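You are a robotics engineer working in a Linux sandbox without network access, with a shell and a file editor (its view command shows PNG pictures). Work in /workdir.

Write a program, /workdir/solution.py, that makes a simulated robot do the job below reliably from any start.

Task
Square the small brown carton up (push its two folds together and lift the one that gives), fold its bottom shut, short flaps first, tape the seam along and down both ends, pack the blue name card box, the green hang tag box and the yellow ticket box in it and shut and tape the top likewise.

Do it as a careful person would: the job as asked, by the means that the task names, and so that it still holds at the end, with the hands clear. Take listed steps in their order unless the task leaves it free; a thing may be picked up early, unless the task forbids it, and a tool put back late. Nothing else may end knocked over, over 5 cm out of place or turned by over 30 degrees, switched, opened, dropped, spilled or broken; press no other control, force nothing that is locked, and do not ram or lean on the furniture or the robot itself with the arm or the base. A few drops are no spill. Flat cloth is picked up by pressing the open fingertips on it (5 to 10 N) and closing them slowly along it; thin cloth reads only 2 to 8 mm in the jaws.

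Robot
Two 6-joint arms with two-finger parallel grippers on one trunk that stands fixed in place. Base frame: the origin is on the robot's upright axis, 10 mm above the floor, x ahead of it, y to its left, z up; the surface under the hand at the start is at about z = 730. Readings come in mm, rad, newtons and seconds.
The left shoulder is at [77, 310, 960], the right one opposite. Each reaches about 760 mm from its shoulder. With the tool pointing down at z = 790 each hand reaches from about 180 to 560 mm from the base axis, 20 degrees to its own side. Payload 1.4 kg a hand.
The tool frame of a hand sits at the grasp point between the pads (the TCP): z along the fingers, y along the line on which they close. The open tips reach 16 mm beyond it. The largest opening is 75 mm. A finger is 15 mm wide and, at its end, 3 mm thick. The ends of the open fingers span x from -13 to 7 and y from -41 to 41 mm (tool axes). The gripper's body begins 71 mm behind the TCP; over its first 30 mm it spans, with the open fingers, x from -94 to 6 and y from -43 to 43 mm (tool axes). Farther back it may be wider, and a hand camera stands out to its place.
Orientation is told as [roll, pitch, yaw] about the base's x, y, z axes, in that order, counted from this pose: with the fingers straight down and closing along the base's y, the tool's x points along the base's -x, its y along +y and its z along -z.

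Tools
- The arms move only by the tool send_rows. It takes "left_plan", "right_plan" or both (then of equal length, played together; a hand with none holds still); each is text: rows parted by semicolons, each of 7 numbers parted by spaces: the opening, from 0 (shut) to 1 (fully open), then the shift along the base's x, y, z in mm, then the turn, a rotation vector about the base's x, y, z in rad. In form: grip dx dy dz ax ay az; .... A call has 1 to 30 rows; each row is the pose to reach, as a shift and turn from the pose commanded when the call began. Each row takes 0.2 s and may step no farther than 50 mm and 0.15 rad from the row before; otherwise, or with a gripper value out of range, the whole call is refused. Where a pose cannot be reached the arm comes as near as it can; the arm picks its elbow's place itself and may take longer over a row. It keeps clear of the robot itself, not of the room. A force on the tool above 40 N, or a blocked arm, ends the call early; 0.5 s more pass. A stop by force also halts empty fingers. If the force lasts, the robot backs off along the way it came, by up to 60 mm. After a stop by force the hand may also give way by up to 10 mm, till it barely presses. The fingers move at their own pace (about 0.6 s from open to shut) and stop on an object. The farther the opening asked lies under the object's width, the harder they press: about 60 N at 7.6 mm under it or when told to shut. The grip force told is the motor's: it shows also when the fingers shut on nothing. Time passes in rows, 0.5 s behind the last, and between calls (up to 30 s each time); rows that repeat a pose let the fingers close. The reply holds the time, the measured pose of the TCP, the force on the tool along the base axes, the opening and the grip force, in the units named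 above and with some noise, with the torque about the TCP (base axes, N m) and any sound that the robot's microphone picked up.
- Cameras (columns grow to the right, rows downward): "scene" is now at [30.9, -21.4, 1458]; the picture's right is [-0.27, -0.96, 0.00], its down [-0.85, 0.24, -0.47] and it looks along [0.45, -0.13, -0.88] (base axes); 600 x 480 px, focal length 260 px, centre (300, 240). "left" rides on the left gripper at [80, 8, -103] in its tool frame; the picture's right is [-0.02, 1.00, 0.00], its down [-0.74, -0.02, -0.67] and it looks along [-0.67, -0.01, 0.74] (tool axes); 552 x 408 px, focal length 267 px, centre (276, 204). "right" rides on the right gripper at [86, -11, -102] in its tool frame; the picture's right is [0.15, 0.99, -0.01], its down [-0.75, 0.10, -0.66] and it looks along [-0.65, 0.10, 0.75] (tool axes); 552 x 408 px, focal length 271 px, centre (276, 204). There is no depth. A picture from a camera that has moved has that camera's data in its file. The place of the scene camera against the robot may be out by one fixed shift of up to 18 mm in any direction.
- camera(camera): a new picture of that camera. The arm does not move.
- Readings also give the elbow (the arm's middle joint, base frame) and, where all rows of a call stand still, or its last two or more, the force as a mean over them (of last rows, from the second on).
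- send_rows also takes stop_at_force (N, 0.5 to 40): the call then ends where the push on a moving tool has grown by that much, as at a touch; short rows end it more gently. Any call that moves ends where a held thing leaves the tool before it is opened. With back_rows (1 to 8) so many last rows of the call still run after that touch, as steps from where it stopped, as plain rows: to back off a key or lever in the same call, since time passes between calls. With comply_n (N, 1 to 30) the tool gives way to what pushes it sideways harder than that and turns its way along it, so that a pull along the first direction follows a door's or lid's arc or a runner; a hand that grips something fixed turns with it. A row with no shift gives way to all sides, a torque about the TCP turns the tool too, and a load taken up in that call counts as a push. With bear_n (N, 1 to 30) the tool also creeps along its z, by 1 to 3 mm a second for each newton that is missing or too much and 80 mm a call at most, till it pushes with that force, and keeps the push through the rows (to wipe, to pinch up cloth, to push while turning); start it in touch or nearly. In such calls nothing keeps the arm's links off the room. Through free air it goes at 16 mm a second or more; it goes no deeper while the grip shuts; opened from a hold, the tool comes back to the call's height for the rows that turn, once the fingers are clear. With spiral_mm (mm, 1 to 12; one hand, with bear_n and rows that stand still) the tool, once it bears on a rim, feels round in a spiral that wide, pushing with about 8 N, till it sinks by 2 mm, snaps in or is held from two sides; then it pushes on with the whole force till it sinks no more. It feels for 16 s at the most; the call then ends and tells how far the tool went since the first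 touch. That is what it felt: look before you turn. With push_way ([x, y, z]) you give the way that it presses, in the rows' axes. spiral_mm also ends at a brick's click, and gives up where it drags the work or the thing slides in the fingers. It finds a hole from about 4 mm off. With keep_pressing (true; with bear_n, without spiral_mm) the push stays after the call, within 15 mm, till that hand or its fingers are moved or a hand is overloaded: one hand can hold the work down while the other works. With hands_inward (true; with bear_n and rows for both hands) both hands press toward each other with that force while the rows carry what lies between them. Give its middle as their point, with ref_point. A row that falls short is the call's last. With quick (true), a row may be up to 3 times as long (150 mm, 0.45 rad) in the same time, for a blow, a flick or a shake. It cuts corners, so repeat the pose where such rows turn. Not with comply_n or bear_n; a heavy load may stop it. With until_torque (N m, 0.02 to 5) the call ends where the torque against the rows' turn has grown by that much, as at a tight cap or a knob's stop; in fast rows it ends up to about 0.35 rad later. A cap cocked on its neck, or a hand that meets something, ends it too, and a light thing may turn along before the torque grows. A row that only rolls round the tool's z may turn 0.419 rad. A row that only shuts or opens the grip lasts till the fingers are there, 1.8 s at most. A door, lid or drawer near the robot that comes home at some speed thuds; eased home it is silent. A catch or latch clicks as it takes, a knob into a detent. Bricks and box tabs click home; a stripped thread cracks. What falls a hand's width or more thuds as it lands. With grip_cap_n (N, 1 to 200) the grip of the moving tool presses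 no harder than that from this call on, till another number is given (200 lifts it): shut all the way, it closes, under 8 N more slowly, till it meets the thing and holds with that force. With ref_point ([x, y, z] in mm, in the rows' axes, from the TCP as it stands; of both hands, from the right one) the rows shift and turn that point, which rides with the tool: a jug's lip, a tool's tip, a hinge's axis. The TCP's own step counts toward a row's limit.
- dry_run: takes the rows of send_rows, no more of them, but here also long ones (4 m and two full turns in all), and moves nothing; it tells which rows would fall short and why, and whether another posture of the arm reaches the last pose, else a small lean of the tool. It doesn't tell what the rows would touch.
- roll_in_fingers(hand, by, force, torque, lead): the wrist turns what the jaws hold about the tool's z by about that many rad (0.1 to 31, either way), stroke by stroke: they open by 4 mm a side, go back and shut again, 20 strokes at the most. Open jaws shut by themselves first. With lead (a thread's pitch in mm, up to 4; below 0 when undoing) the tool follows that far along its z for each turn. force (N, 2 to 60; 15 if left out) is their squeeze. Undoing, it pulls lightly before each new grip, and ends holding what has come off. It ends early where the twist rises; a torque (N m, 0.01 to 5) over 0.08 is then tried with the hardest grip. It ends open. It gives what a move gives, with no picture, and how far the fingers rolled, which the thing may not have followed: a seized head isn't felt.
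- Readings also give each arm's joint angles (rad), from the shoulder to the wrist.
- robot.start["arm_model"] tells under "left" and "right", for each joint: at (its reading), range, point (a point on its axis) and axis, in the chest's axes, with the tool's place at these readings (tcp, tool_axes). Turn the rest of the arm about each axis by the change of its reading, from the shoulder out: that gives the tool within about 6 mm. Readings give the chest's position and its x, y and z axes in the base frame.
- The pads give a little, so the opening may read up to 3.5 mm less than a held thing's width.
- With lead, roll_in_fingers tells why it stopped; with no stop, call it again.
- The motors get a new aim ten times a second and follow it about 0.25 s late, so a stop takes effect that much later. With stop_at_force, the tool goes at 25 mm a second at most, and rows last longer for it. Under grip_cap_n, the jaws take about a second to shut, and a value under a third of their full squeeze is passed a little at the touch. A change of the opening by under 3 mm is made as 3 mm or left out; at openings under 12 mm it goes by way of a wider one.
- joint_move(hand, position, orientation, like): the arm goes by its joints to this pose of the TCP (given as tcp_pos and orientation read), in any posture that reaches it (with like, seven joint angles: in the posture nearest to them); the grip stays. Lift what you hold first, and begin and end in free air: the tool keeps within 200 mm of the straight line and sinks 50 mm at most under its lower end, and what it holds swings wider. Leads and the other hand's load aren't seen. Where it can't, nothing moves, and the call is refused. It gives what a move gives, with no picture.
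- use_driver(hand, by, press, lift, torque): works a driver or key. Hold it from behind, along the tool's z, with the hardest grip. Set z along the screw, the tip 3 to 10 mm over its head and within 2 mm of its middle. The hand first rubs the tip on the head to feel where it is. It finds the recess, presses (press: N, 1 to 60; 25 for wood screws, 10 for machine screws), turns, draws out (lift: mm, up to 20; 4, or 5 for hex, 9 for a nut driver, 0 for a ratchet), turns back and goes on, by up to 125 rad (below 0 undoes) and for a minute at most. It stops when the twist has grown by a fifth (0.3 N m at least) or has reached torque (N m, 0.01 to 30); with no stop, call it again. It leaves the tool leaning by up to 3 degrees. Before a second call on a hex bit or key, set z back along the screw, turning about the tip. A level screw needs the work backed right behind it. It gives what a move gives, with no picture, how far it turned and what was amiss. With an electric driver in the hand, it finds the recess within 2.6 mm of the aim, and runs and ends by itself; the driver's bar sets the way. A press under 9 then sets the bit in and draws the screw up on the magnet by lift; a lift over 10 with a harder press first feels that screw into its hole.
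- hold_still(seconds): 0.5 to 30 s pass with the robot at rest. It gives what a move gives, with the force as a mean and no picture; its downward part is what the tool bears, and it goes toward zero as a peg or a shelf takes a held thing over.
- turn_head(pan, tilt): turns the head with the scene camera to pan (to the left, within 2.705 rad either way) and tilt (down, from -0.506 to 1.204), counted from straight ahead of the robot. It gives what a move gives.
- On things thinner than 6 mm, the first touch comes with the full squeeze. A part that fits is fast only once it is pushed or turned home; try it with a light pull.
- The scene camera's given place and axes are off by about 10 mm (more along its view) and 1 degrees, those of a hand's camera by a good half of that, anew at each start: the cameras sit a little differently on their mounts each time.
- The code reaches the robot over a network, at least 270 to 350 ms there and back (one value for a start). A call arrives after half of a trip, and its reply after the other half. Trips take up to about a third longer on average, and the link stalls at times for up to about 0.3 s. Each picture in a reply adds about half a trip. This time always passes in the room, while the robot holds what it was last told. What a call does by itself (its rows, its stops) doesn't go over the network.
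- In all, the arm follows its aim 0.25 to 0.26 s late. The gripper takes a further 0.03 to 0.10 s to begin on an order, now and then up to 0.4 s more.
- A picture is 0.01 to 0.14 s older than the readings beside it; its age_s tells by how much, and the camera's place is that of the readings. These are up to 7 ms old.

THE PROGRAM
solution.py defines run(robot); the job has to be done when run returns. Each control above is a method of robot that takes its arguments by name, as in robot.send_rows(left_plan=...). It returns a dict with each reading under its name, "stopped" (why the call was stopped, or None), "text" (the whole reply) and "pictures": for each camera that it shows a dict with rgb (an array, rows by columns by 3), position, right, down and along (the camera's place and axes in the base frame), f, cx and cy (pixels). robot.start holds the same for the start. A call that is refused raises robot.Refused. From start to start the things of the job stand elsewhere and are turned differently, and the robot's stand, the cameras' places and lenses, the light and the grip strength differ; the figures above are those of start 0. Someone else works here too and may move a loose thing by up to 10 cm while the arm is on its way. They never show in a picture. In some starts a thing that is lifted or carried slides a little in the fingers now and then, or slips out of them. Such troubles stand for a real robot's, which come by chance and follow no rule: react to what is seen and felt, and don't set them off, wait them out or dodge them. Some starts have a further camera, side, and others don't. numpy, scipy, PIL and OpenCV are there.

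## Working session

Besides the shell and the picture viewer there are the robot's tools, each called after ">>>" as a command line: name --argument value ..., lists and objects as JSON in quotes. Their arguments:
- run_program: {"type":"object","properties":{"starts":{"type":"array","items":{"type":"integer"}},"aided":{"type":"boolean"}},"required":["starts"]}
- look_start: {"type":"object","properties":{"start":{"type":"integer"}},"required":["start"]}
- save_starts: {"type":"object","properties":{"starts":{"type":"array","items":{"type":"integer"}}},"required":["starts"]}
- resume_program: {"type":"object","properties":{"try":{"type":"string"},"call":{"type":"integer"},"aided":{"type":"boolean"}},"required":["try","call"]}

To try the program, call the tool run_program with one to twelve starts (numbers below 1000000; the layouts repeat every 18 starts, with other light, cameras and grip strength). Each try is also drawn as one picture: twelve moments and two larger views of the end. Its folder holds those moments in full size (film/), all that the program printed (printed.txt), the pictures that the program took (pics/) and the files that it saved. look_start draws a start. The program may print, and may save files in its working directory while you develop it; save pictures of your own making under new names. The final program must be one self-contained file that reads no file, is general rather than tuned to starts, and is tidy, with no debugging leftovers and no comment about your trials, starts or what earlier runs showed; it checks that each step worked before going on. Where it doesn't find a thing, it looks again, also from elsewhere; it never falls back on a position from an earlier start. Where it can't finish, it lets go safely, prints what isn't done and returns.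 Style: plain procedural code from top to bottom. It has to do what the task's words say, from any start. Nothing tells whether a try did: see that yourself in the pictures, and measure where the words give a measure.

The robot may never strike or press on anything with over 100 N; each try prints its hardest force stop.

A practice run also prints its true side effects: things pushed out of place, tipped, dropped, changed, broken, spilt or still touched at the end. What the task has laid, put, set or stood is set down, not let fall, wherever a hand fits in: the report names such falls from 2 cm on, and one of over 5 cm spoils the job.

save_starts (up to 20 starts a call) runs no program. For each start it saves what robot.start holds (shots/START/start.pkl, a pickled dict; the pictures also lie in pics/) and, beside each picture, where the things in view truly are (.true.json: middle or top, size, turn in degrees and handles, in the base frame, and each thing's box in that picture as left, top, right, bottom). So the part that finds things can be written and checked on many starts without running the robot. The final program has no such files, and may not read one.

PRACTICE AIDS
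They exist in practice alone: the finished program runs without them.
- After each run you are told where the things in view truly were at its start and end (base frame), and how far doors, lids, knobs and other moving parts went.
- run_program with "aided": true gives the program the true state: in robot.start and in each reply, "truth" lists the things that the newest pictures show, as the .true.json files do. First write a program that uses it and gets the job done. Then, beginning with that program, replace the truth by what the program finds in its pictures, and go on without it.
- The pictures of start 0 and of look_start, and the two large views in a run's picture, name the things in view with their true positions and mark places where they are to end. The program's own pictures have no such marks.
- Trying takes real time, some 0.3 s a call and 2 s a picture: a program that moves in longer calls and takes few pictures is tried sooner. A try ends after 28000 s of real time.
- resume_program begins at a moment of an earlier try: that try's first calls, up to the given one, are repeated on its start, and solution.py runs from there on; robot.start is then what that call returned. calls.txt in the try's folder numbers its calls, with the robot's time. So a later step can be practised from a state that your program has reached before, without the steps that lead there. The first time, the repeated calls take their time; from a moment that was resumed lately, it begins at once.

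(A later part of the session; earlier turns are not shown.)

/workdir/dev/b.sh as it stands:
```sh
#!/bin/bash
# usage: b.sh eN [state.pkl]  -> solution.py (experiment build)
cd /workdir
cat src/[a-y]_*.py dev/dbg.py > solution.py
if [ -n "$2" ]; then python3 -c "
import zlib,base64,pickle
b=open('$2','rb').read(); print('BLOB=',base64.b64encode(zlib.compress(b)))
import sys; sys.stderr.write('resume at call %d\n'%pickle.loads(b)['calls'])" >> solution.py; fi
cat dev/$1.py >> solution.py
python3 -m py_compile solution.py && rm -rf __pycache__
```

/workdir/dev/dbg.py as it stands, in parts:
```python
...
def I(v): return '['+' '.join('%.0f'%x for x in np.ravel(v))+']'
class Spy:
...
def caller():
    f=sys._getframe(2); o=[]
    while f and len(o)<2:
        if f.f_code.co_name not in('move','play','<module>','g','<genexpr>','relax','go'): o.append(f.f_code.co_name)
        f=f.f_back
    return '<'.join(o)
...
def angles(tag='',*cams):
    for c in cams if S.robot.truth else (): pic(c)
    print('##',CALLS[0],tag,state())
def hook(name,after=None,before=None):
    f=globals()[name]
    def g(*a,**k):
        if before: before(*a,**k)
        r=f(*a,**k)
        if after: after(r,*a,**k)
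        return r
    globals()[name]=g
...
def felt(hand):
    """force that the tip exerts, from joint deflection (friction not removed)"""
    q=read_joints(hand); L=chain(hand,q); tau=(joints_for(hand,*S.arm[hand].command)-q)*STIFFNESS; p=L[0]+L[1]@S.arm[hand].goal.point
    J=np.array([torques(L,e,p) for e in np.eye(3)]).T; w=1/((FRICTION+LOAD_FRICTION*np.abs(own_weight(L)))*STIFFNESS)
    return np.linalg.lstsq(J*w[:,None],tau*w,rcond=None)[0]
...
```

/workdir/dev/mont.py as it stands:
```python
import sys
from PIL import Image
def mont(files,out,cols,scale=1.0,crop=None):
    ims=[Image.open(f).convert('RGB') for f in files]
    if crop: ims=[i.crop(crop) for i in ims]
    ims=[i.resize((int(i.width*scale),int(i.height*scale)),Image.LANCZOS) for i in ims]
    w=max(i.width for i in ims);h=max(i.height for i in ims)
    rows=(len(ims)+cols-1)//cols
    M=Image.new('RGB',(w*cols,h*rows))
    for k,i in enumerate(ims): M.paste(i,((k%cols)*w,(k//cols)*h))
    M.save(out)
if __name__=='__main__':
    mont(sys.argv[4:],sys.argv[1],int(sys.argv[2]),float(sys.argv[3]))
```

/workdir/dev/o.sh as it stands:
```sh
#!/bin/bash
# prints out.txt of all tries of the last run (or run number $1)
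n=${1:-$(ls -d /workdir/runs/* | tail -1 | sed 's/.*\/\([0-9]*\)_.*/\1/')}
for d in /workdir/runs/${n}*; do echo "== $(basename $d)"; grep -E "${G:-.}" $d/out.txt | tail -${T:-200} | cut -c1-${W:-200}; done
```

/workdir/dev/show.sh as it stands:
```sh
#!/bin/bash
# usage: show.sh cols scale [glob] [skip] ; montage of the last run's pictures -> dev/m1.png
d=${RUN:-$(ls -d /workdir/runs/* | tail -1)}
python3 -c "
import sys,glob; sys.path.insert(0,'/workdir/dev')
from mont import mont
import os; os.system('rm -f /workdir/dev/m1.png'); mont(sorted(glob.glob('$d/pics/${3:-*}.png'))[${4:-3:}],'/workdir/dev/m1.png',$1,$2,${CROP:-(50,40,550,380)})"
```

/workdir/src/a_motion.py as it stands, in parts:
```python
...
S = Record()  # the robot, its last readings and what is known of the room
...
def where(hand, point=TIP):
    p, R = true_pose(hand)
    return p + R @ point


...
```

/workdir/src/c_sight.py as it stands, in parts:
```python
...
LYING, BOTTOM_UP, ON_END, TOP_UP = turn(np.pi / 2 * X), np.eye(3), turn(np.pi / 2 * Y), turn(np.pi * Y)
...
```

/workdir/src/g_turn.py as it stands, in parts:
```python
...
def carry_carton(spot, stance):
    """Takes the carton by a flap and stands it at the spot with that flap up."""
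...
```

>>> run_program --starts '[54,55,56,57,58,59,60,61,62]' --aided true

```text
start 54: the program ran to its end; ended at 320 s after 118 calls; force stops 2, the hardest at 51 N; side effects: small carton left bottom is still touched; small carton back bottom is still touched; small carton right bottom is still touched; small carton front bottom is still touched; picture: runs/076_start54/film.png
truly, at the start (base frame, mm): small brown carton middle [400.0, -184.0, 732.0], turned -114.0 degrees; blue name card box middle [371.0, 41.0, 749.0], turned -133.0 degrees; small brown carton inside top [364.0, -168.0, 804.0], turned -114.0 degrees; green hang tag box middle [456.0, 264.0, 749.0], turned -3.0 degrees; yellow ticket box middle [503.0, 59.0, 749.0], turned 29.0 degrees; small brown carton left wall middle [416.0, -147.0, 738.0], turned to 2.0 degrees (shut 90.0, open 0.0); small brown carton front bottom flap middle [326.0, -151.0, 732.0], turned to 0.0 degrees (shut 90.0, open 0.0); small brown carton left bottom flap middle [345.0, -116.0, 738.0], turned to 0.0 degrees (shut 90.0, open 0.0); small brown carton back wall middle [345.0, -312.0, 741.0], turned to 178.0 degrees (shut 90.0, open 0.0); small brown carton front top flap middle [475.0, -216.0, 732.0], turned to 0.0 degrees (shut 90.0, open 0.0); small brown carton left top flap middle [487.0, -178.0, 738.0], turned to 0.0 degrees (shut 90.0, open 0.0); small brown carton back bottom flap middle [270.0, -280.0, 741.0], turned to 0.0 degrees (shut 90.0, open 0.0); small brown carton back top flap middle [419.0, -345.0, 741.0], turned to 0.0 degrees (shut 90.0, open 0.0); leaflet middle [718.0, -192.0, 863.0], turned -102.0 degrees; red tape gun middle [551.0, -559.0, 759.0], turned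 -6.0 degrees
truly, at the end (base frame, mm): small brown carton middle [253.0, -92.0, 861.0], turned -92.0 degrees; blue name card box middle [325.0, 321.0, 749.0], turned 6.0 degrees; small brown carton inside top [209.0, -96.0, 930.0], turned -92.0 degrees; green hang tag box middle [456.0, 264.0, 749.0], turned -3.0 degrees; yellow ticket box middle [586.0, 343.0, 749.0], turned 6.0 degrees; small brown carton back bottom flap middle [172.0, 3.0, 952.0], turned to 22.2 degrees (shut 90.0, open 0.0); small brown carton right bottom flap middle [171.0, -158.0, 907.0], turned to -6.1 degrees (shut 90.0, open 0.0); small brown carton front bottom flap middle [172.0, -90.0, 863.0], turned to 11.6 degrees (shut 90.0, open 0.0); small brown carton back wall middle [250.0, -1.0, 970.0], turned to 45.0 degrees (shut 90.0, open 0.0); small brown carton right wall middle [248.0, -157.0, 909.0], turned to 135.0 degrees (shut 90.0, open 0.0); small brown carton left bottom flap middle [179.0, 73.0, 913.0], turned to -13.5 degrees (shut 90.0, open 0.0); small brown carton left wall middle [255.0, 65.0, 922.0], turned to 135.0 degrees (shut 90.0, open 0.0); small brown carton back top flap middle [331.0, -3.0, 974.0], turned to 0.0 degrees (shut 90.0, open 0.0); small brown carton right top flap middle [326.0, -160.0, 913.0], turned to -0.0 degrees (shut 90.0, open 0.0)
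truly, parts that move: small brown carton left wall turns from 90 (shut) to 0 (open) degrees: 2 at the start, 2 to 135 on the way, 135 at the end; small brown carton front bottom flap turns from 90 (shut) to 0 (open) degrees: 0 at the start, 0 to 12.6 on the way, 11.6 at the end; small brown carton left bottom flap turns from 90 (shut) to 0 (open) degrees: 0 at the start, -13.5 to 0 on the way, -13.5 at the end; small brown carton back wall turns from 90 (shut) to 0 (open) degrees: 178 at the start, 45 to 178 on the way, 45 at the end; small brown carton front top flap turns from 90 (shut) to 0 (open) degrees: 0 at the start, 0 to 1 on the way, 1 at the end; small brown carton left top flap turns from 90 (shut) to 0 (open) degrees: 0 at the start, 0 to 0 on the way, 0 at the end; small brown carton back bottom flap turns from 90 (shut) to 0 (open) degrees: 0 at the start, -1.1 to 22.2 on the way, 22.2 at the end; small brown carton back top flap turns from 90 (shut) to 0 (open) degrees: 0 at the start, 0 to 0 on the way, 0 at the end

start 55: the program ran to its end; ended at 313 s after 114 calls; force stops 0; side effects: small carton back bottom is still touched; picture: runs/076_start55/film.png
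truly, at the start (base frame, mm): blue name card box middle [674.0, 186.0, 747.0], turned -142.0 degrees; small brown carton inside top [379.0, -122.0, 805.0], turned -74.0 degrees; green hang tag box middle [417.0, 88.0, 747.0], turned -115.0 degrees; yellow ticket box middle [682.0, 11.0, 747.0], turned 146.0 degrees; small brown carton left bottom flap middle [331.0, -94.0, 740.0], turned to 0.0 degrees (shut 90.0, open 0.0); small brown carton front bottom flap middle [339.0, -134.0, 733.0], turned to 0.0 degrees (shut 90.0, open 0.0); small brown carton back bottom flap middle [378.0, -268.0, 742.0], turned to 0.0 degrees (shut 90.0, open 0.0); small brown carton left wall middle [405.0, -72.0, 740.0], turned to 2.0 degrees (shut 90.0, open 0.0); small brown carton back wall middle [456.0, -245.0, 742.0], turned to 178.0 degrees (shut 90.0, open 0.0); small brown carton left top flap middle [480.0, -50.0, 740.0], turned to 0.0 degrees (shut 90.0, open 0.0); small brown carton front top flap middle [495.0, -87.0, 733.0], turned to 0.0 degrees (shut 90.0, open 0.0); small brown carton back top flap middle [534.0, -222.0, 742.0], turned to 0.0 degrees (shut 90.0, open 0.0); pink sample pad middle [356.0, 848.0, 747.0], turned -87.0 degrees; purple sample pad middle [441.0, 852.0, 747.0], turned -87.0 degrees; pad rest middle [483.0, 854.0, 738.0], turned -87.0 degrees; green sample pad middle [525.0, 856.0, 747.0], turned -87.0 degrees
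truly, at the end (base frame, mm): blue name card box middle [674.0, 186.0, 747.0], turned -142.0 degrees; green hang tag box middle [432.0, 253.0, 747.0], turned -9.0 degrees; yellow ticket box middle [682.0, 11.0, 747.0], turned 146.0 degrees; small brown carton back bottom flap middle [194.0, -247.0, 833.0], turned to -0.6 degrees (shut 90.0, open 0.0); small brown carton left bottom flap middle [220.0, -115.0, 771.0], turned to 0.0 degrees (shut 90.0, open 0.0); small brown carton back wall middle [271.0, -248.0, 858.0], turned to 105.9 degrees (shut 90.0, open 0.0); small brown carton left wall middle [293.0, -116.0, 796.0], turned to 74.1 degrees (shut 90.0, open 0.0); small brown carton front bottom flap middle [238.0, -207.0, 702.0], turned to 0.8 degrees (shut 90.0, open 0.0); small brown carton back top flap middle [348.0, -248.0, 884.0], turned to 0.2 degrees (shut 90.0, open 0.0); small brown carton left top flap middle [366.0, -116.0, 820.0], turned to 0.0 degrees (shut 90.0, open 0.0)
truly, parts that move: small brown carton left bottom flap turns from 90 (shut) to 0 (open) degrees: 0 at the start, 0 to 0 on the way, 0 at the end; small brown carton front bottom flap turns from 90 (shut) to 0 (open) degrees: 0 at the start, 0 to 1.3 on the way, 0.8 at the end; small brown carton back bottom flap turns from 90 (shut) to 0 (open) degrees: 0 at the start, -1.1 to 0 on the way, -0.6 at the end; small brown carton left wall turns from 90 (shut) to 0 (open) degrees: 2 at the start, 2 to 135 on the way, 74.1 at the end; small brown carton back wall turns from 90 (shut) to 0 (open) degrees: 178 at the start, 45 to 178 on the way, 105.9 at the end; small brown carton left top flap turns from 90 (shut) to 0 (open) degrees: 0 at the start, 0 to 0 on the way, 0 at the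 end; small brown carton front top flap turns from 90 (shut) to 0 (open) degrees: 0 at the start, 0 to 0.4 on the way, 0.3 at the end; small brown carton back top flap turns from 90 (shut) to 0 (open) degrees: 0 at the start, 0 to 0.2 on the way, 0.2 at the end

start 56: the program ran to its end; ended at 350 s after 136 calls; force stops 0; side effects: small carton left bottom is still touched; small carton front bottom is still touched; small carton back bottom is still touched; picture: runs/076_start56/film.png
truly, at the start (base frame, mm): small brown carton middle [357.0, -120.0, 735.0], turned -75.0 degrees; blue name card box middle [359.0, 54.0, 750.0], turned -6.0 degrees; small brown carton inside top [319.0, -131.0, 807.0], turned -75.0 degrees; green hang tag box middle [301.0, 190.0, 750.0], turned 82.0 degrees; yellow ticket box middle [467.0, 122.0, 750.0], turned 165.0 degrees; small brown carton back wall middle [394.0, -255.0, 744.0], turned to 178.0 degrees (shut 90.0, open 0.0); small brown carton back top flap middle [473.0, -234.0, 744.0], turned to 0.0 degrees (shut 90.0, open 0.0); small brown carton left wall middle [347.0, -82.0, 742.0], turned to 2.0 degrees (shut 90.0, open 0.0); small brown carton front top flap middle [436.0, -99.0, 735.0], turned to 0.0 degrees (shut 90.0, open 0.0); small brown carton back bottom flap middle [316.0, -277.0, 744.0], turned to 0.0 degrees (shut 90.0, open 0.0); small brown carton front bottom flap middle [279.0, -142.0, 735.0], turned to 0.0 degrees (shut 90.0, open 0.0); small brown carton left top flap middle [421.0, -61.0, 742.0], turned to 0.0 degrees (shut 90.0, open 0.0); small brown carton left bottom flap middle [272.0, -102.0, 742.0], turned to 0.0 degrees (shut 90.0, open 0.0); leaflet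 middle [680.0, -180.0, 866.0], turned -84.0 degrees; red tape gun middle [486.0, -526.0, 763.0], turned -41.0 degrees
truly, at the end (base frame, mm): small brown carton middle [224.0, -60.0, 835.0], turned -89.0 degrees; blue name card box middle [439.0, 398.0, 750.0], turned 15.0 degrees; small brown carton inside top [209.0, -61.0, 916.0], turned -89.0 degrees; green hang tag box middle [325.0, 301.0, 750.0], turned -179.0 degrees; yellow ticket box middle [487.0, 301.0, 750.0], turned -179.0 degrees; small brown carton right bottom flap middle [168.0, -123.0, 909.0], turned to -1.3 degrees (shut 90.0, open 0.0); small brown carton front bottom flap middle [147.0, -61.0, 863.0], turned to 3.7 degrees (shut 90.0, open 0.0); small brown carton right wall middle [241.0, -121.0, 885.0], turned to 135.0 degrees (shut 90.0, open 0.0); small brown carton back bottom flap middle [176.0, 38.0, 949.0], turned to 17.1 degrees (shut 90.0, open 0.0); small brown carton back wall middle [255.0, 39.0, 934.0], turned to 45.0 degrees (shut 90.0, open 0.0); small brown carton right top flap middle [315.0, -120.0, 860.0], turned to -0.0 degrees (shut 90.0, open 0.0); small brown carton left bottom flap middle [163.0, 104.0, 904.0], turned to -9.9 degrees (shut 90.0, open 0.0); small brown carton back top flap middle [332.0, 40.0, 908.0], turned to 0.0 degrees (shut 90.0, open 0.0); small brown carton left wall middle [238.0, 101.0, 884.0], turned to 135.0 degrees (shut 90.0, open 0.0); small brown carton left top flap middle [311.0, 102.0, 860.0], turned to 0.0 degrees (shut 90.0, open 0.0)
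truly, parts that move: small brown carton back wall turns from 90 (shut) to 0 (open) degrees: 178 at the start, 45 to 178 on the way, 45 at the end; small brown carton back top flap turns from 90 (shut) to 0 (open) degrees: 0 at the start, 0 to 0 on the way, 0 at the end; small brown carton left wall turns from 90 (shut) to 0 (open) degrees: 2 at the start, 2 to 135 on the way, 135 at the end; small brown carton front top flap turns from 90 (shut) to 0 (open) degrees: 0 at the start, 0 to 2 on the way, 1.2 at the end; small brown carton back bottom flap turns from 90 (shut) to 0 (open) degrees: 0 at the start, -1.6 to 22.5 on the way, 17.1 at the end; small brown carton front bottom flap turns from 90 (shut) to 0 (open) degrees: 0 at the start, 0 to 10.9 on the way, 3.7 at the end; small brown carton left top flap turns from 90 (shut) to 0 (open) degrees: 0 at the start, 0 to 0 on the way, 0 at the end; small brown carton left bottom flap turns from 90 (shut) to 0 (open) degrees: 0 at the start, -13.8 to 0 on the way, -9.9 at the end

start 57: the program ran to its end; ended at 357 s after 136 calls; force stops 0; side effects: small carton front bottom is still touched; picture: runs/076_start57/film.png
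truly, at the start (base frame, mm): small brown carton middle [438.0, -60.0, 740.0], turned 18.0 degrees; blue name card box middle [524.0, 152.0, 756.0], turned 93.0 degrees; small brown carton inside top [450.0, -98.0, 812.0], turned 18.0 degrees; green hang tag box middle [353.0, 124.0, 756.0], turned 104.0 degrees; yellow ticket box middle [678.0, 163.0, 756.0], turned -123.0 degrees; small brown carton left wall middle [400.0, -73.0, 747.0], turned to 2.0 degrees (shut 90.0, open 0.0); small brown carton front top flap middle [413.0, 17.0, 740.0], turned to 0.0 degrees (shut 90.0, open 0.0); small brown carton left top flap middle [376.0, 1.0, 747.0], turned to 0.0 degrees (shut 90.0, open 0.0); small brown carton left bottom flap middle [424.0, -146.0, 747.0], turned to 0.0 degrees (shut 90.0, open 0.0); small brown carton front bottom flap middle [463.0, -138.0, 740.0], turned to 0.0 degrees (shut 90.0, open 0.0); small brown carton back top flap middle [546.0, 60.0, 749.0], turned to 0.0 degrees (shut 90.0, open 0.0); small brown carton back wall middle [571.0, -17.0, 749.0], turned to 178.0 degrees (shut 90.0, open 0.0); small brown carton back bottom flap middle [596.0, -95.0, 749.0], turned to 0.0 degrees (shut 90.0, open 0.0)
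truly, at the end (base frame, mm): small brown carton middle [215.0, -44.0, 815.0], turned -92.0 degrees; blue name card box middle [522.0, 263.0, 756.0], turned 176.0 degrees; small brown carton inside top [232.0, -44.0, 895.0], turned -92.0 degrees; green hang tag box middle [378.0, 274.0, 756.0], turned 177.0 degrees; yellow ticket box middle [678.0, 163.0, 756.0], turned -123.0 degrees; small brown carton front bottom flap middle [153.0, -42.0, 867.0], turned to 0.0 degrees (shut 90.0, open 0.0); small brown carton right bottom flap middle [197.0, -168.0, 918.0], turned to -0.1 degrees (shut 90.0, open 0.0); small brown carton back bottom flap middle [244.0, -71.0, 975.0], turned to -1.0 degrees (shut 90.0, open 0.0); small brown carton right wall middle [256.0, -170.0, 868.0], turned to 79.4 degrees (shut 90.0, open 0.0); small brown carton left bottom flap middle [206.0, 56.0, 919.0], turned to 0.0 degrees (shut 90.0, open 0.0); small brown carton back wall middle [306.0, -73.0, 922.0], turned to 100.6 degrees (shut 90.0, open 0.0); small brown carton left wall middle [265.0, 53.0, 869.0], turned to 79.4 degrees (shut 90.0, open 0.0); small brown carton front top flap middle [278.0, -46.0, 762.0], turned to 0.6 degrees (shut 90.0, open 0.0); small brown carton right top flap middle [315.0, -172.0, 818.0], turned to -0.1 degrees (shut 90.0, open 0.0); small brown carton back top flap middle [368.0, -75.0, 870.0], turned to 0.5 degrees (shut 90.0, open 0.0); small brown carton left top flap middle [324.0, 51.0, 819.0], turned to 0.3 degrees (shut 90.0, open 0.0)
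truly, parts that move: small brown carton left wall turns from 90 (shut) to 0 (open) degrees: 2 at the start, 2 to 135 on the way, 79.4 at the end; small brown carton front top flap turns from 90 (shut) to 0 (open) degrees: 0 at the start, 0 to 0.6 on the way, 0.6 at the end; small brown carton left top flap turns from 90 (shut) to 0 (open) degrees: 0 at the start, 0 to 0.4 on the way, 0.3 at the end; small brown carton left bottom flap turns from 90 (shut) to 0 (open) degrees: 0 at the start, 0 to 0 on the way, 0 at the end; small brown carton front bottom flap turns from 90 (shut) to 0 (open) degrees: 0 at the start, 0 to 0 on the way, 0 at the end; small brown carton back top flap turns from 90 (shut) to 0 (open) degrees: 0 at the start, 0 to 0.6 on the way, 0.5 at the end; small brown carton back wall turns from 90 (shut) to 0 (open) degrees: 178 at the start, 45 to 178 on the way, 100.6 at the end; small brown carton back bottom flap turns from 90 (shut) to 0 (open) degrees: 0 at the start, -1 to 0.6 on the way, -1 at the end

start 58: the program ran to its end; ended at 319 s after 122 calls; force stops 0; side effects: small carton front bottom is still touched; picture: runs/076_start58/film.png
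truly, at the start (base frame, mm): small brown carton middle [332.0, -135.0, 739.0], turned -93.0 degrees; blue name card box middle [216.0, 116.0, 753.0], turned -56.0 degrees; small brown carton inside top [293.0, -133.0, 810.0], turned -93.0 degrees; green hang tag box middle [467.0, 128.0, 753.0], turned -155.0 degrees; yellow ticket box middle [349.0, 198.0, 753.0], turned 151.0 degrees; small brown carton left wall middle [334.0, -95.0, 745.0], turned to 2.0 degrees (shut 90.0, open 0.0); small brown carton left bottom flap middle [257.0, -91.0, 745.0], turned to 0.0 degrees (shut 90.0, open 0.0); small brown carton front bottom flap middle [251.0, -131.0, 739.0], turned to 0.0 degrees (shut 90.0, open 0.0); small brown carton left top flap middle [412.0, -100.0, 745.0], turned to 0.0 degrees (shut 90.0, open 0.0); small brown carton front top flap middle [413.0, -140.0, 739.0], turned to 0.0 degrees (shut 90.0, open 0.0); small brown carton back wall middle [324.0, -275.0, 747.0], turned to 178.0 degrees (shut 90.0, open 0.0); small brown carton back bottom flap middle [243.0, -270.0, 747.0], turned to 0.0 degrees (shut 90.0, open 0.0); small brown carton back top flap middle [405.0, -280.0, 747.0], turned to 0.0 degrees (shut 90.0, open 0.0); leaflet middle [698.0, -227.0, 870.0], turned -92.0 degrees
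truly, at the end (base frame, mm): small brown carton middle [225.0, -43.0, 814.0], turned -93.0 degrees; blue name card box middle [216.0, 116.0, 753.0], turned -56.0 degrees; small brown carton inside top [233.0, -41.0, 896.0], turned -93.0 degrees; green hang tag box middle [506.0, 270.0, 753.0], turned 177.0 degrees; yellow ticket box middle [349.0, 274.0, 753.0], turned 175.0 degrees; small brown carton front bottom flap middle [157.0, -38.0, 859.0], turned to -2.6 degrees (shut 90.0, open 0.0); small brown carton right bottom flap middle [195.0, -163.0, 920.0], turned to -0.0 degrees (shut 90.0, open 0.0); small brown carton back bottom flap middle [238.0, -65.0, 978.0], turned to -1.0 degrees (shut 90.0, open 0.0); small brown carton left bottom flap middle [207.0, 60.0, 914.0], turned to 0.0 degrees (shut 90.0, open 0.0); small brown carton right wall middle [259.0, -168.0, 876.0], turned to 79.1 degrees (shut 90.0, open 0.0); small brown carton back wall middle [304.0, -69.0, 931.0], turned to 100.9 degrees (shut 90.0, open 0.0); small brown carton left wall middle [270.0, 56.0, 870.0], turned to 79.1 degrees (shut 90.0, open 0.0); small brown carton front top flap middle [292.0, -47.0, 768.0], turned to 0.7 degrees (shut 90.0, open 0.0); small brown carton right top flap middle [322.0, -172.0, 831.0], turned to -0.0 degrees (shut 90.0, open 0.0); small brown carton back top flap middle [371.0, -74.0, 884.0], turned to 0.0 degrees (shut 90.0, open 0.0); small brown carton left top flap middle [334.0, 51.0, 825.0], turned to 0.0 degrees (shut 90.0, open 0.0)
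truly, parts that move: small brown carton left wall turns from 90 (shut) to 0 (open) degrees: 2 at the start, 2 to 135 on the way, 79.1 at the end; small brown carton left bottom flap turns from 90 (shut) to 0 (open) degrees: 0 at the start, 0 to 0 on the way, 0 at the end; small brown carton front bottom flap turns from 90 (shut) to 0 (open) degrees: 0 at the start, -2.6 to 0 on the way, -2.6 at the end; small brown carton left top flap turns from 90 (shut) to 0 (open) degrees: 0 at the start, 0 to 0 on the way, 0 at the end; small brown carton front top flap turns from 90 (shut) to 0 (open) degrees: 0 at the start, 0 to 0.7 on the way, 0.7 at the end; small brown carton back wall turns from 90 (shut) to 0 (open) degrees: 178 at the start, 45 to 178 on the way, 100.9 at the end; small brown carton back bottom flap turns from 90 (shut) to 0 (open) degrees: 0 at the start, -1.1 to 0 on the way, -1 at the end; small brown carton back top flap turns from 90 (shut) to 0 (open) degrees: 0 at the start, 0 to 0 on the way, 0 at the end

start 59: the program ran to its end; ended at 436 s after 162 calls; force stops 0; side effects: small carton left bottom is still touched; small carton back bottom is still touched; picture: runs/076_start59/film.png
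truly, at the start (base frame, mm): small brown carton middle [422.0, -135.0, 738.0], turned -49.0 degrees; blue name card box middle [534.0, 209.0, 753.0], turned 8.0 degrees; small brown carton inside top [392.0, -161.0, 810.0], turned -49.0 degrees; green hang tag box middle [350.0, 74.0, 753.0], turned -4.0 degrees; yellow ticket box middle [378.0, 202.0, 753.0], turned 178.0 degrees; small brown carton left bottom flap middle [337.0, -155.0, 744.0], turned to 0.0 degrees (shut 90.0, open 0.0); small brown carton left wall middle [396.0, -105.0, 744.0], turned to 2.0 degrees (shut 90.0, open 0.0); small brown carton front bottom flap middle [360.0, -188.0, 738.0], turned to 0.0 degrees (shut 90.0, open 0.0); small brown carton left top flap middle [454.0, -54.0, 744.0], turned to 0.0 degrees (shut 90.0, open 0.0); small brown carton front top flap middle [483.0, -82.0, 738.0], turned to 0.0 degrees (shut 90.0, open 0.0); small brown carton back bottom flap middle [451.0, -294.0, 747.0], turned to 0.0 degrees (shut 90.0, open 0.0); small brown carton back wall middle [513.0, -241.0, 747.0], turned to 178.0 degrees (shut 90.0, open 0.0); small brown carton back top flap middle [575.0, -188.0, 747.0], turned to 0.0 degrees (shut 90.0, open 0.0)
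truly, at the end (base frame, mm): blue name card box middle [528.0, 248.0, 753.0], turned -6.0 degrees; green hang tag box middle [386.0, 381.0, 753.0], turned 15.0 degrees; yellow ticket box middle [371.0, 272.0, 753.0], turned 175.0 degrees; small brown carton left bottom flap middle [187.0, 51.0, 769.0], turned to -0.5 degrees (shut 90.0, open 0.0); small brown carton left wall middle [264.0, 49.0, 769.0], turned to 22.5 degrees (shut 90.0, open 0.0); small brown carton back bottom flap middle [178.0, -124.0, 795.0], turned to 0.9 degrees (shut 90.0, open 0.0); small brown carton left top flap middle [342.0, 47.0, 769.0], turned to -0.3 degrees (shut 90.0, open 0.0); small brown carton back wall middle [260.0, -126.0, 795.0], turned to 157.5 degrees (shut 90.0, open 0.0); small brown carton front top flap middle [345.0, 1.0, 739.0], turned to 0.6 degrees (shut 90.0, open 0.0); small brown carton back top flap middle [341.0, -128.0, 796.0], turned to 0.0 degrees (shut 90.0, open 0.0)
truly, parts that move: small brown carton left bottom flap turns from 90 (shut) to 0 (open) degrees: 0 at the start, -1.2 to 0 on the way, -0.5 at the end; small brown carton left wall turns from 90 (shut) to 0 (open) degrees: 2 at the start, 2 to 135 on the way, 22.5 at the end; small brown carton front bottom flap turns from 90 (shut) to 0 (open) degrees: 0 at the start, 0 to 2.6 on the way, 0.7 at the end; small brown carton left top flap turns from 90 (shut) to 0 (open) degrees: 0 at the start, -0.4 to 0 on the way, -0.3 at the end; small brown carton front top flap turns from 90 (shut) to 0 (open) degrees: 0 at the start, 0 to 1.3 on the way, 0.6 at the end; small brown carton back bottom flap turns from 90 (shut) to 0 (open) degrees: 0 at the start, -1.2 to 1.3 on the way, 0.9 at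 the end; small brown carton back wall turns from 90 (shut) to 0 (open) degrees: 178 at the start, 45 to 178 on the way, 157.5 at the end; small brown carton back top flap turns from 90 (shut) to 0 (open) degrees: 0 at the start, 0 to 0 on the way, 0 at the end

start 60: the program ran to its end; ended at 328 s after 129 calls; force stops 1, the hardest at 40 N; side effects: none; picture: runs/076_start60/film.png
truly, at the start (base frame, mm): small brown carton middle [353.0, -149.0, 744.0], turned -83.0 degrees; blue name card box middle [452.0, 46.0, 760.0], turned -81.0 degrees; small brown carton inside top [314.0, -153.0, 816.0], turned -83.0 degrees; green hang tag box middle [290.0, 114.0, 760.0], turned 148.0 degrees; yellow ticket box middle [610.0, 116.0, 760.0], turned 1.0 degrees; small brown carton left wall middle [348.0, -109.0, 750.0], turned to 2.0 degrees (shut 90.0, open 0.0); small brown carton left top flap middle [425.0, -99.0, 750.0], turned to 0.0 degrees (shut 90.0, open 0.0); small brown carton front top flap middle [434.0, -138.0, 744.0], turned to 0.0 degrees (shut 90.0, open 0.0); small brown carton left bottom flap middle [271.0, -118.0, 750.0], turned to 0.0 degrees (shut 90.0, open 0.0); small brown carton front bottom flap middle [272.0, -159.0, 744.0], turned to 0.0 degrees (shut 90.0, open 0.0); small brown carton back wall middle [371.0, -287.0, 753.0], turned to 178.0 degrees (shut 90.0, open 0.0); small brown carton back top flap middle [451.0, -277.0, 753.0], turned to 0.0 degrees (shut 90.0, open 0.0); small brown carton back bottom flap middle [290.0, -298.0, 753.0], turned to 0.0 degrees (shut 90.0, open 0.0); leaflet middle [712.0, -190.0, 875.0], turned -84.0 degrees
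truly, at the end (base frame, mm): small brown carton middle [439.0, 152.0, 744.0], turned -103.0 degrees; blue name card box middle [461.0, 383.0, 760.0], turned 12.0 degrees; small brown carton inside top [400.0, 161.0, 816.0], turned -103.0 degrees; green hang tag box middle [330.0, 308.0, 760.0], turned -175.0 degrees; yellow ticket box middle [584.0, 300.0, 760.0], turned 0.0 degrees; small brown carton left bottom flap middle [372.0, 208.0, 750.0], turned to 0.1 degrees (shut 90.0, open 0.0); small brown carton front bottom flap middle [359.0, 170.0, 744.0], turned to 0.1 degrees (shut 90.0, open 0.0); small brown carton left wall middle [447.0, 191.0, 750.0], turned to 2.0 degrees (shut 90.0, open 0.0); small brown carton back bottom flap middle [329.0, 33.0, 753.0], turned to 0.5 degrees (shut 90.0, open 0.0); small brown carton back wall middle [408.0, 15.0, 753.0], turned to 178.0 degrees (shut 90.0, open 0.0); small brown carton left top flap middle [523.0, 174.0, 750.0], turned to 0.1 degrees (shut 90.0, open 0.0); small brown carton front top flap middle [518.0, 134.0, 744.0], turned to 0.3 degrees (shut 90.0, open 0.0); small brown carton back top flap middle [488.0, -2.0, 753.0], turned to 0.0 degrees (shut 90.0, open 0.0)
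truly, parts that move: small brown carton left wall turns from 90 (shut) to 0 (open) degrees: 2 at the start, 2 to 2 on the way, 2 at the end; small brown carton left top flap turns from 90 (shut) to 0 (open) degrees: 0 at the start, 0 to 0.1 on the way, 0.1 at the end; small brown carton front top flap turns from 90 (shut) to 0 (open) degrees: 0 at the start, 0 to 0.4 on the way, 0.3 at the end; small brown carton left bottom flap turns from 90 (shut) to 0 (open) degrees: 0 at the start, 0 to 0.1 on the way, 0.1 at the end; small brown carton front bottom flap turns from 90 (shut) to 0 (open) degrees: 0 at the start, 0 to 0.1 on the way, 0.1 at the end; small brown carton back wall turns from 90 (shut) to 0 (open) degrees: 178 at the start, 178 to 178 on the way, 178 at the end; small brown carton back top flap turns from 90 (shut) to 0 (open) degrees: 0 at the start, 0 to 0 on the way, 0 at the end; small brown carton back bottom flap turns from 90 (shut) to 0 (open) degrees: 0 at the start, 0 to 0.5 on the way, 0.5 at the end

start 61: the program ran to its end; ended at 469 s after 168 calls; force stops 1, the hardest at 40 N; side effects: small carton front bottom is still touched; picture: runs/076_start61/film.png
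truly, at the start (base frame, mm): small brown carton middle [532.0, -206.0, 751.0], turned -102.0 degrees; blue name card box middle [475.0, 6.0, 766.0], turned 175.0 degrees; small brown carton inside top [493.0, -198.0, 823.0], turned -102.0 degrees; green hang tag box middle [491.0, 162.0, 766.0], turned -11.0 degrees; yellow ticket box middle [642.0, 138.0, 766.0], turned -136.0 degrees; small brown carton front bottom flap middle [452.0, -189.0, 751.0], turned to 0.0 degrees (shut 90.0, open 0.0); small brown carton back bottom flap middle [424.0, -327.0, 760.0], turned to 0.0 degrees (shut 90.0, open 0.0); small brown carton left bottom flap middle [464.0, -151.0, 758.0], turned to 0.0 degrees (shut 90.0, open 0.0); small brown carton back wall middle [504.0, -343.0, 760.0], turned to 178.0 degrees (shut 90.0, open 0.0); small brown carton left wall middle [540.0, -166.0, 758.0], turned to 2.0 degrees (shut 90.0, open 0.0); small brown carton front top flap middle [612.0, -222.0, 751.0], turned to 0.0 degrees (shut 90.0, open 0.0); small brown carton left top flap middle [616.0, -182.0, 758.0], turned to 0.0 degrees (shut 90.0, open 0.0); small brown carton back top flap middle [584.0, -359.0, 760.0], turned to 0.0 degrees (shut 90.0, open 0.0)
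truly, at the end (base frame, mm): small brown carton middle [295.0, -3.0, 803.0], turned -118.0 degrees; blue name card box middle [442.0, 353.0, 766.0], turned -173.0 degrees; green hang tag box middle [494.0, 246.0, 766.0], turned -7.0 degrees; yellow ticket box middle [615.0, 239.0, 766.0], turned -135.0 degrees; small brown carton back bottom flap middle [267.0, -41.0, 962.0], turned to -1.0 degrees (shut 90.0, open 0.0); small brown carton back wall middle [330.0, -74.0, 923.0], turned to 109.5 degrees (shut 90.0, open 0.0); small brown carton right bottom flap middle [200.0, -105.0, 899.0], turned to -0.0 degrees (shut 90.0, open 0.0); small brown carton right wall middle [260.0, -137.0, 862.0], turned to 70.5 degrees (shut 90.0, open 0.0); small brown carton back top flap middle [394.0, -108.0, 884.0], turned to 0.1 degrees (shut 90.0, open 0.0); small brown carton right top flap middle [320.0, -169.0, 826.0], turned to -0.1 degrees (shut 90.0, open 0.0); small brown carton front bottom flap middle [233.0, 30.0, 843.0], turned to 2.1 degrees (shut 90.0, open 0.0); small brown carton left bottom flap middle [305.0, 92.0, 900.0], turned to -0.0 degrees (shut 90.0, open 0.0); small brown carton left wall middle [366.0, 60.0, 864.0], turned to 70.5 degrees (shut 90.0, open 0.0); small brown carton left top flap middle [426.0, 28.0, 827.0], turned to 0.0 degrees (shut 90.0, open 0.0)
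truly, parts that move: small brown carton front bottom flap turns from 90 (shut) to 0 (open) degrees: 0 at the start, 0 to 3.3 on the way, 2.1 at the end; small brown carton back bottom flap turns from 90 (shut) to 0 (open) degrees: 0 at the start, -1 to 0 on the way, -1 at the end; small brown carton left bottom flap turns from 90 (shut) to 0 (open) degrees: 0 at the start, 0 to 0 on the way, -0 at the end; small brown carton back wall turns from 90 (shut) to 0 (open) degrees: 178 at the start, 45 to 178 on the way, 109.5 at the end; small brown carton left wall turns from 90 (shut) to 0 (open) degrees: 2 at the start, 2 to 135 on the way, 70.5 at the end; small brown carton front top flap turns from 90 (shut) to 0 (open) degrees: 0 at the start, 0 to 6 on the way, 2.9 at the end; small brown carton left top flap turns from 90 (shut) to 0 (open) degrees: 0 at the start, 0 to 0 on the way, 0 at the end; small brown carton back top flap turns from 90 (shut) to 0 (open) degrees: 0 at the start, 0 to 0.1 on the way, 0.1 at the end

start 62: the program ran to its end; ended at 316 s after 119 calls; force stops 0; side effects: small carton front bottom is still touched; picture: runs/076_start62/film.png
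truly, at the start (base frame, mm): small brown carton middle [371.0, -106.0, 740.0], turned -82.0 degrees; blue name card box middle [249.0, 232.0, 756.0], turned -115.0 degrees; small brown carton inside top [332.0, -112.0, 811.0], turned -82.0 degrees; green hang tag box middle [436.0, 98.0, 756.0], turned 95.0 degrees; yellow ticket box middle [438.0, 277.0, 756.0], turned 11.0 degrees; small brown carton left bottom flap middle [288.0, -77.0, 746.0], turned to 0.0 degrees (shut 90.0, open 0.0); small brown carton front bottom flap middle [290.0, -118.0, 740.0], turned to 0.0 degrees (shut 90.0, open 0.0); small brown carton left wall middle [365.0, -66.0, 746.0], turned to 2.0 degrees (shut 90.0, open 0.0); small brown carton back bottom flap middle [310.0, -256.0, 749.0], turned to 0.0 degrees (shut 90.0, open 0.0); small brown carton left top flap middle [442.0, -55.0, 746.0], turned to 0.0 degrees (shut 90.0, open 0.0); small brown carton back wall middle [391.0, -244.0, 749.0], turned to 178.0 degrees (shut 90.0, open 0.0); small brown carton front top flap middle [451.0, -94.0, 740.0], turned to 0.0 degrees (shut 90.0, open 0.0); small brown carton back top flap middle [471.0, -233.0, 749.0], turned to 0.0 degrees (shut 90.0, open 0.0); leaflet middle [681.0, -78.0, 871.0], turned -79.0 degrees
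truly, at the end (base frame, mm): small brown carton middle [211.0, -70.0, 816.0], turned -87.0 degrees; blue name card box middle [249.0, 232.0, 756.0], turned -115.0 degrees; small brown carton inside top [231.0, -69.0, 896.0], turned -87.0 degrees; green hang tag box middle [581.0, 219.0, 756.0], turned 172.0 degrees; yellow ticket box middle [438.0, 277.0, 756.0], turned 11.0 degrees; small brown carton back bottom flap middle [246.0, -68.0, 973.0], turned to 7.5 degrees (shut 90.0, open 0.0); small brown carton right bottom flap middle [210.0, -183.0, 922.0], turned to -1.3 degrees (shut 90.0, open 0.0); small brown carton front bottom flap middle [152.0, -73.0, 872.0], turned to 1.4 degrees (shut 90.0, open 0.0); small brown carton left bottom flap middle [197.0, 42.0, 922.0], turned to -1.3 degrees (shut 90.0, open 0.0); small brown carton back wall middle [309.0, -64.0, 922.0], turned to 90.1 degrees (shut 90.0, open 0.0); small brown carton right wall middle [267.0, -178.0, 869.0], turned to 89.9 degrees (shut 90.0, open 0.0); small brown carton left wall middle [253.0, 45.0, 869.0], turned to 89.9 degrees (shut 90.0, open 0.0); small brown carton back top flap middle [368.0, -60.0, 866.0], turned to 0.0 degrees (shut 90.0, open 0.0); small brown carton right top flap middle [323.0, -175.0, 816.0], turned to 0.0 degrees (shut 90.0, open 0.0); small brown carton front top flap middle [272.0, -66.0, 762.0], turned to 2.5 degrees (shut 90.0, open 0.0); small brown carton left top flap middle [310.0, 48.0, 816.0], turned to -0.0 degrees (shut 90.0, open 0.0)
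truly, parts that move: small brown carton left bottom flap turns from 90 (shut) to 0 (open) degrees: 0 at the start, -6.9 to 0 on the way, -1.3 at the end; small brown carton front bottom flap turns from 90 (shut) to 0 (open) degrees: 0 at the start, 0 to 6.9 on the way, 1.4 at the end; small brown carton left wall turns from 90 (shut) to 0 (open) degrees: 2 at the start, 2 to 135 on the way, 89.9 at the end; small brown carton back bottom flap turns from 90 (shut) to 0 (open) degrees: 0 at the start, -1.1 to 12.9 on the way, 7.5 at the end; small brown carton left top flap turns from 90 (shut) to 0 (open) degrees: 0 at the start, 0 to 0 on the way, -0 at the end; small brown carton back wall turns from 90 (shut) to 0 (open) degrees: 178 at the start, 45 to 178 on the way, 90.1 at the end; small brown carton front top flap turns from 90 (shut) to 0 (open) degrees: 0 at the start, 0 to 2.5 on the way, 2.5 at the end; small brown carton back top flap turns from 90 (shut) to 0 (open) degrees: 0 at the start, 0 to 0 on the way, 0 at the end
```

```bash
cd /workdir && G='FAILED|DONE|STEP' T=2 W=260 dev/o.sh
```

```text
== 076_start54
STEP 4 standing it bottom up call 98 t 265.1 cpu 19
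FAILED 115 Failed('the right arm is held up on its way') travel:458<carry_carton:1478<bring_carton:1531<stand_up:2112<steps:2202<main:2287<run:2212
== 076_start55
STEP 4 standing it bottom up call 83 t 226.1 cpu 17
FAILED 111 Failed('the right arm is held up on its way') travel:458<carry_carton:1478<bring_carton:1531<stand_up:2112<steps:2202<main:2287<run:2212
== 076_start56
STEP 4 standing it bottom up call 115 t 296.4 cpu 21
FAILED 133 Failed('the right arm is held up on its way') travel:458<carry_carton:1478<bring_carton:1531<stand_up:2112<steps:2202<main:2287<run:2212
== 076_start57
STEP 4 standing it bottom up call 115 t 306.7 cpu 20
FAILED 133 Failed('the right arm is held up on its way') travel:458<carry_carton:1478<bring_carton:1531<stand_up:2112<steps:2202<main:2287<run:2212
== 076_start58
STEP 4 standing it bottom up call 101 t 266.8 cpu 21
FAILED 119 Failed('the right arm is held up on its way') travel:458<carry_carton:1478<bring_carton:1531<stand_up:2112<steps:2202<main:2287<run:2212
== 076_start59
STEP 4 standing it bottom up call 130 t 348.6 cpu 22
FAILED 159 Failed('the right arm is held up on its way') travel:458<carry_carton:1478<bring_carton:1531<stand_up:2112<steps:2202<main:2287<run:2212
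== 076_start60
STEP 4 standing it bottom up call 118 t 301.4 cpu 22
FAILED 126 Failed('the right arm is held up on its way') travel:458<carry_carton:1478<bring_carton:1531<stand_up:2112<steps:2202<main:2287<run:2212
== 076_start61
STEP 4 standing it bottom up call 137 t 385.9 cpu 24
FAILED 165 Failed('the right arm is held up on its way') travel:458<carry_carton:1478<bring_carton:1531<stand_up:2112<steps:2202<main:2287<run:2212
== 076_start62
STEP 4 standing it bottom up call 99 t 261.9 cpu 19
FAILED 116 Failed('the right arm is held up on its way') travel:458<carry_carton:1478<bring_carton:1531<stand_up:2112<steps:2202<main:2287<run:2212
```

```bash
cd /workdir && for n in 57 55; do sed -n '/STEP 4/,$p' runs/076_start$n/out.txt | cut -c1-230 | head -9; done; sed -n '/STEP 3/,$p' runs/076_start60/out.txt | cut -c1-230 | head -9; G='STEP 4|SEE' dev/o.sh 076 | grep -B1 'STEP 4' | grep SEE | cut -c1-120
```

```text
STEP 4 standing it bottom up call 115 t 306.7 cpu 20
CARRY_CARTON 115
SEE 124 LYING [256 -62] yaw -93 sh 67 0.30  | C[215 -43 815] y-92 t41 sh=79
CARRY_CARTON 124
NOTE 126 travel<carry_carton ["right hand out of reach, : row 6 (row 6: the arm would meet the robot's body; short by 5.0 mm and 0.035 rad)"] [121 -21 166 2 -69 -11]
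NOTE 127 shy_away<travel ["right hand out of reach, : row 1 (row 1: the arm would meet the robot's body; short by 15.0 mm and 0.087 rad)"] [121 -21 166 2 -69 -11]
NOTE 128 travel<carry_carton ["right hand out of reach, : row 1 (row 1: the arm would meet the robot's body; short by 13.0 mm and 0.087 rad)"] [121 -21 166 2 -69 -11]
NOTE 129 shy_away<travel ["right hand out of reach, : row 1 (row 1: the arm would meet the robot's body; short by 15.0 mm and 0.087 rad)"] [121 -21 166 2 -69 -11]
NOTE 130 travel<carry_carton ["right hand out of reach, : row 1 (row 1: the arm would meet the robot's body; short by 12.0 mm and 0.087 rad)"] [121 -21 166 2 -69 -11]
STEP 4 standing it bottom up call 83 t 226.1 cpu 17
CARRY_CARTON 83
SEE 92 LYING [459 -166] yaw -57 sh 80 0.81  | C[462 -155 733] y-59 t0 sh=79
CARRY_CARTON 92
SEE 103 LYING [289 -226] yaw -97 sh 73 0.44  | C[317 -207 729] y-91 t18 sh=74
CARRY_CARTON 103
NOTE 104 travel<carry_carton ["right hand out of reach, : row 27 (row 27: the arm would meet the robot's body; short by 6.0 mm and 0.052 rad)"] [117 -23 147 71 -43 70]
NOTE 106 travel<carry_carton ["right hand out of reach, : row 5 (row 5: the arm would meet the robot's body; short by 13.0 mm and 0.087 rad)"] [132 -20 149 66 -47 77]
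NOTE 108 travel<carry_carton ["right hand out of reach, : row 5 (row 5: the arm would meet the robot's body; short by 10.0 mm and 0.052 rad)"] [139 -19 149 66 -52 80]
STEP 3 squaring the carton up call 96 t 239.7 cpu 20
RAISE_FOLD 96
NOTE 111 raise_fold<square_up ['stopped in row 12 (left hand): the force on the tool passed its limit at 40 N ; '] [-19 56 83 31 -38 -12] [-17 39 104 46 46 -13]
SEE 118 LYING [432 79] yaw -99 sh 184 0.64  | C[449 149 744] y-99 t0
STEP 4 standing it bottom up call 118 t 301.4 cpu 22
CARRY_CARTON 118
NOTE 119 travel<carry_carton ["right hand out of reach, : row 29 (row 29: the arm would meet the robot's body; short by 18.0 mm and 0.035 rad)"] [72 60 81 2 -59 -31]
NOTE 121 travel<carry_carton ["right hand out of reach, : row 5 (row 5: the arm would meet the robot's body; short by 18.0 mm and 0.035 rad)"] [73 60 78 0 -65 -32]
NOTE 123 travel<carry_carton ["right hand out of reach, : row 5 (row 5: the arm would meet the robot's body; short by 30.0 mm and 0.105 rad)"] [75 60 77 -3 -64 -30]
SEE 98 LYING [418 -94] yaw -102 sh 80 0.75  | C[422 -84 732] y-102 t0 sh=81
SEE 83 LYING [426 -89] yaw -98 sh 81 0.71  | C[437 -78 733] y-99 t0
SEE 115 LYING [402 -86] yaw -99 sh 81 0.63  | C[403 -71 735] y-98 t0 sh=82
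SEE 115 LYING [431 -71] yaw -97 sh 80 0.59  | C[440 -61 740] y-97 t0
SEE 101 LYING [417 -89] yaw -99 sh 80 0.69  | sh=82
SEE 130 LYING [422 -77] yaw -93 sh 82 0.66  | C[419 -70 738] y-93 t0
SEE 118 LYING [432 79] yaw -99 sh 184 0.64  | C[449 149 744] y-99 t0
SEE 137 LYING [438 -57] yaw -98 sh 82 0.60  | C[441 -40 751] y-98 t0
SEE 99 LYING [409 -93] yaw -102 sh 80 0.67  | C[410 -90 740] y-102 t0 sh=82
```

```bash
cd /workdir && sed -n 114,125p runs/076_start57/calls.txt; ls runs/076_start57/film; sed -n 96,118p runs/076_start60/calls.txt | tr '\n' ' '; cat > dev/e39.py <<'EOF'
def main(robot):
    def _(r,paths,**k):
        if 'carry_carton' in caller():
            for h in paths: g=S.arm[h].goal; angles(I(g.place)+I(where(h,g.point)-g.place)+I(felt(h))+' w%.1f'%S.now[h+'_width'],'scene','left')
    hook('play',_); carry_carton(S.folding,BOTTOM_UP)
EOF
dev/b.sh e39 runs/076_start57/state_04.pkl
```

```text
114 306.7 s send_rows
115 307.0 s camera
116 315.5 s send_rows
117 317.9 s send_rows
118 319.7 s send_rows
119 322.1 s send_rows
120 323.6 s send_rows
121 325.4 s send_rows
122 332.4 s send_rows
123 337.4 s send_rows
124 337.7 s camera
125 346.2 s send_rows
00_0s.png
01_19s.png
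02_51s.png
03_76s.png
04_106s.png
05_127s.png
06_153s.png
07_181s.png
08_219s.png
09_271s.png
10_324s.png
11_357s.png
96 240.0 s camera 97 244.8 s send_rows 98 248.2 s send_rows 99 250.1 s send_rows 100 251.1 s send_rows 101 252.2 s send_rows 102 253.2 s send_rows 103 255.4 s send_rows 104 257.4 s send_rows 105 259.0 s send_rows 106 260.0 s send_rows 107 261.1 s send_rows 108 262.1 s send_rows 109 265.3 s send_rows 110 269.3 s send_rows 111 272.5 s send_rows 112 277.1 s send_rows 113 284.5 s send_rows 114 287.5 s send_rows 115 294.1 s send_rows 116 297.9 s send_rows 117 301.4 s send_rows 118 301.6 s camera resume at call 115
```

>>> resume_program --try "076_start57" --call 115 --aided true

```text
start 57: the program ran to its end; ended at 343 s after 22 calls; force stops 0; side effects: small carton front bottom is still touched; picture: runs/077_start57/film.png
truly, at the start (base frame, mm): small brown carton middle [438.0, -60.0, 740.0], turned 18.0 degrees; blue name card box middle [524.0, 152.0, 756.0], turned 93.0 degrees; small brown carton inside top [450.0, -98.0, 812.0], turned 18.0 degrees; green hang tag box middle [353.0, 124.0, 756.0], turned 104.0 degrees; yellow ticket box middle [678.0, 163.0, 756.0], turned -123.0 degrees; small brown carton left wall middle [400.0, -73.0, 747.0], turned to 2.0 degrees (shut 90.0, open 0.0); small brown carton front top flap middle [413.0, 17.0, 740.0], turned to 0.0 degrees (shut 90.0, open 0.0); small brown carton left top flap middle [376.0, 1.0, 747.0], turned to 0.0 degrees (shut 90.0, open 0.0); small brown carton left bottom flap middle [424.0, -146.0, 747.0], turned to 0.0 degrees (shut 90.0, open 0.0); small brown carton front bottom flap middle [463.0, -138.0, 740.0], turned to 0.0 degrees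 (shut 90.0, open 0.0); small brown carton back top flap middle [546.0, 60.0, 749.0], turned to 0.0 degrees (shut 90.0, open 0.0); small brown carton back wall middle [571.0, -17.0, 749.0], turned to 178.0 degrees (shut 90.0, open 0.0); small brown carton back bottom flap middle [596.0, -95.0, 749.0], turned to 0.0 degrees (shut 90.0, open 0.0)
truly, at the end (base frame, mm): small brown carton middle [220.0, -47.0, 811.0], turned -90.0 degrees; blue name card box middle [522.0, 263.0, 756.0], turned 176.0 degrees; small brown carton inside top [233.0, -47.0, 892.0], turned -90.0 degrees; green hang tag box middle [378.0, 274.0, 756.0], turned 177.0 degrees; yellow ticket box middle [678.0, 163.0, 756.0], turned -123.0 degrees; small brown carton right bottom flap middle [203.0, -169.0, 914.0], turned to -0.1 degrees (shut 90.0, open 0.0); small brown carton right wall middle [264.0, -169.0, 867.0], turned to 81.0 degrees (shut 90.0, open 0.0); small brown carton right top flap middle [325.0, -169.0, 819.0], turned to -0.1 degrees (shut 90.0, open 0.0); small brown carton back bottom flap middle [244.0, -68.0, 973.0], turned to -1.1 degrees (shut 90.0, open 0.0); small brown carton back wall middle [308.0, -68.0, 923.0], turned to 99.0 degrees (shut 90.0, open 0.0); red tape gun middle [580.0, -467.0, 767.0], turned -24.0 degrees; small brown carton left bottom flap middle [203.0, 54.0, 915.0], turned to 0.0 degrees (shut 90.0, open 0.0)
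truly, parts that move: small brown carton left wall turns from 90 (shut) to 0 (open) degrees: 2 at the start, 2 to 135 on the way, 81 at the end; small brown carton front top flap turns from 90 (shut) to 0 (open) degrees: 0 at the start, 0 to 0.5 on the way, 0.5 at the end; small brown carton left top flap turns from 90 (shut) to 0 (open) degrees: 0 at the start, 0 to 0.4 on the way, 0.3 at the end; small brown carton left bottom flap turns from 90 (shut) to 0 (open) degrees: 0 at the start, 0 to 0 on the way, 0 at the end; small brown carton front bottom flap turns from 90 (shut) to 0 (open) degrees: 0 at the start, 0 to 0 on the way, 0 at the end; small brown carton back top flap turns from 90 (shut) to 0 (open) degrees: 0 at the start, 0 to 0.6 on the way, 0.5 at the end; small brown carton back wall turns from 90 (shut) to 0 (open) degrees: 178 at the start, 45 to 178 on the way, 99 at the end; small brown carton back bottom flap turns from 90 (shut) to 0 (open) degrees: 0 at the start, -1.4 to 0.6 on the way, -1.1 at the end
```

```bash
cd /workdir && dev/o.sh; CROP="(190,150,430,350)" dev/show.sh 3 1.8 '*_scene' '-6:'
```

```text
== 077_start57
CARRY_CARTON 115
## 119 [298 -51 914][1 0 -2][-3 3 2] w74.9 C[440 -61 740] y-97 t0 sh=82
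## 122 [341 -57 894][-0 -0 -1][2 -2 -0] w74.9 C[440 -61 740] y-97 t0 sh=82
## 125 [341 -57 908][-2 -1 -4][2 -1 -1] w35.9 C[440 -61 746] y-97 t3 sh=82
## 128 [341 -57 908][-1 -0 -4][1 -1 -0] w39.8 C[441 -61 741] y-97 t1 sh=82
## 131 [301 -17 928][0 1 -5][-3 3 1] w39.8 C[394 -34 750] y-105 t5 sh=82
FAILED 134 Failed('the carton is not as it should be') locate_carton:1141<carry_carton:1491<main:2292<run:2212
## 137 crash  C[220 -47 811] y-90 t38 sh=81
```

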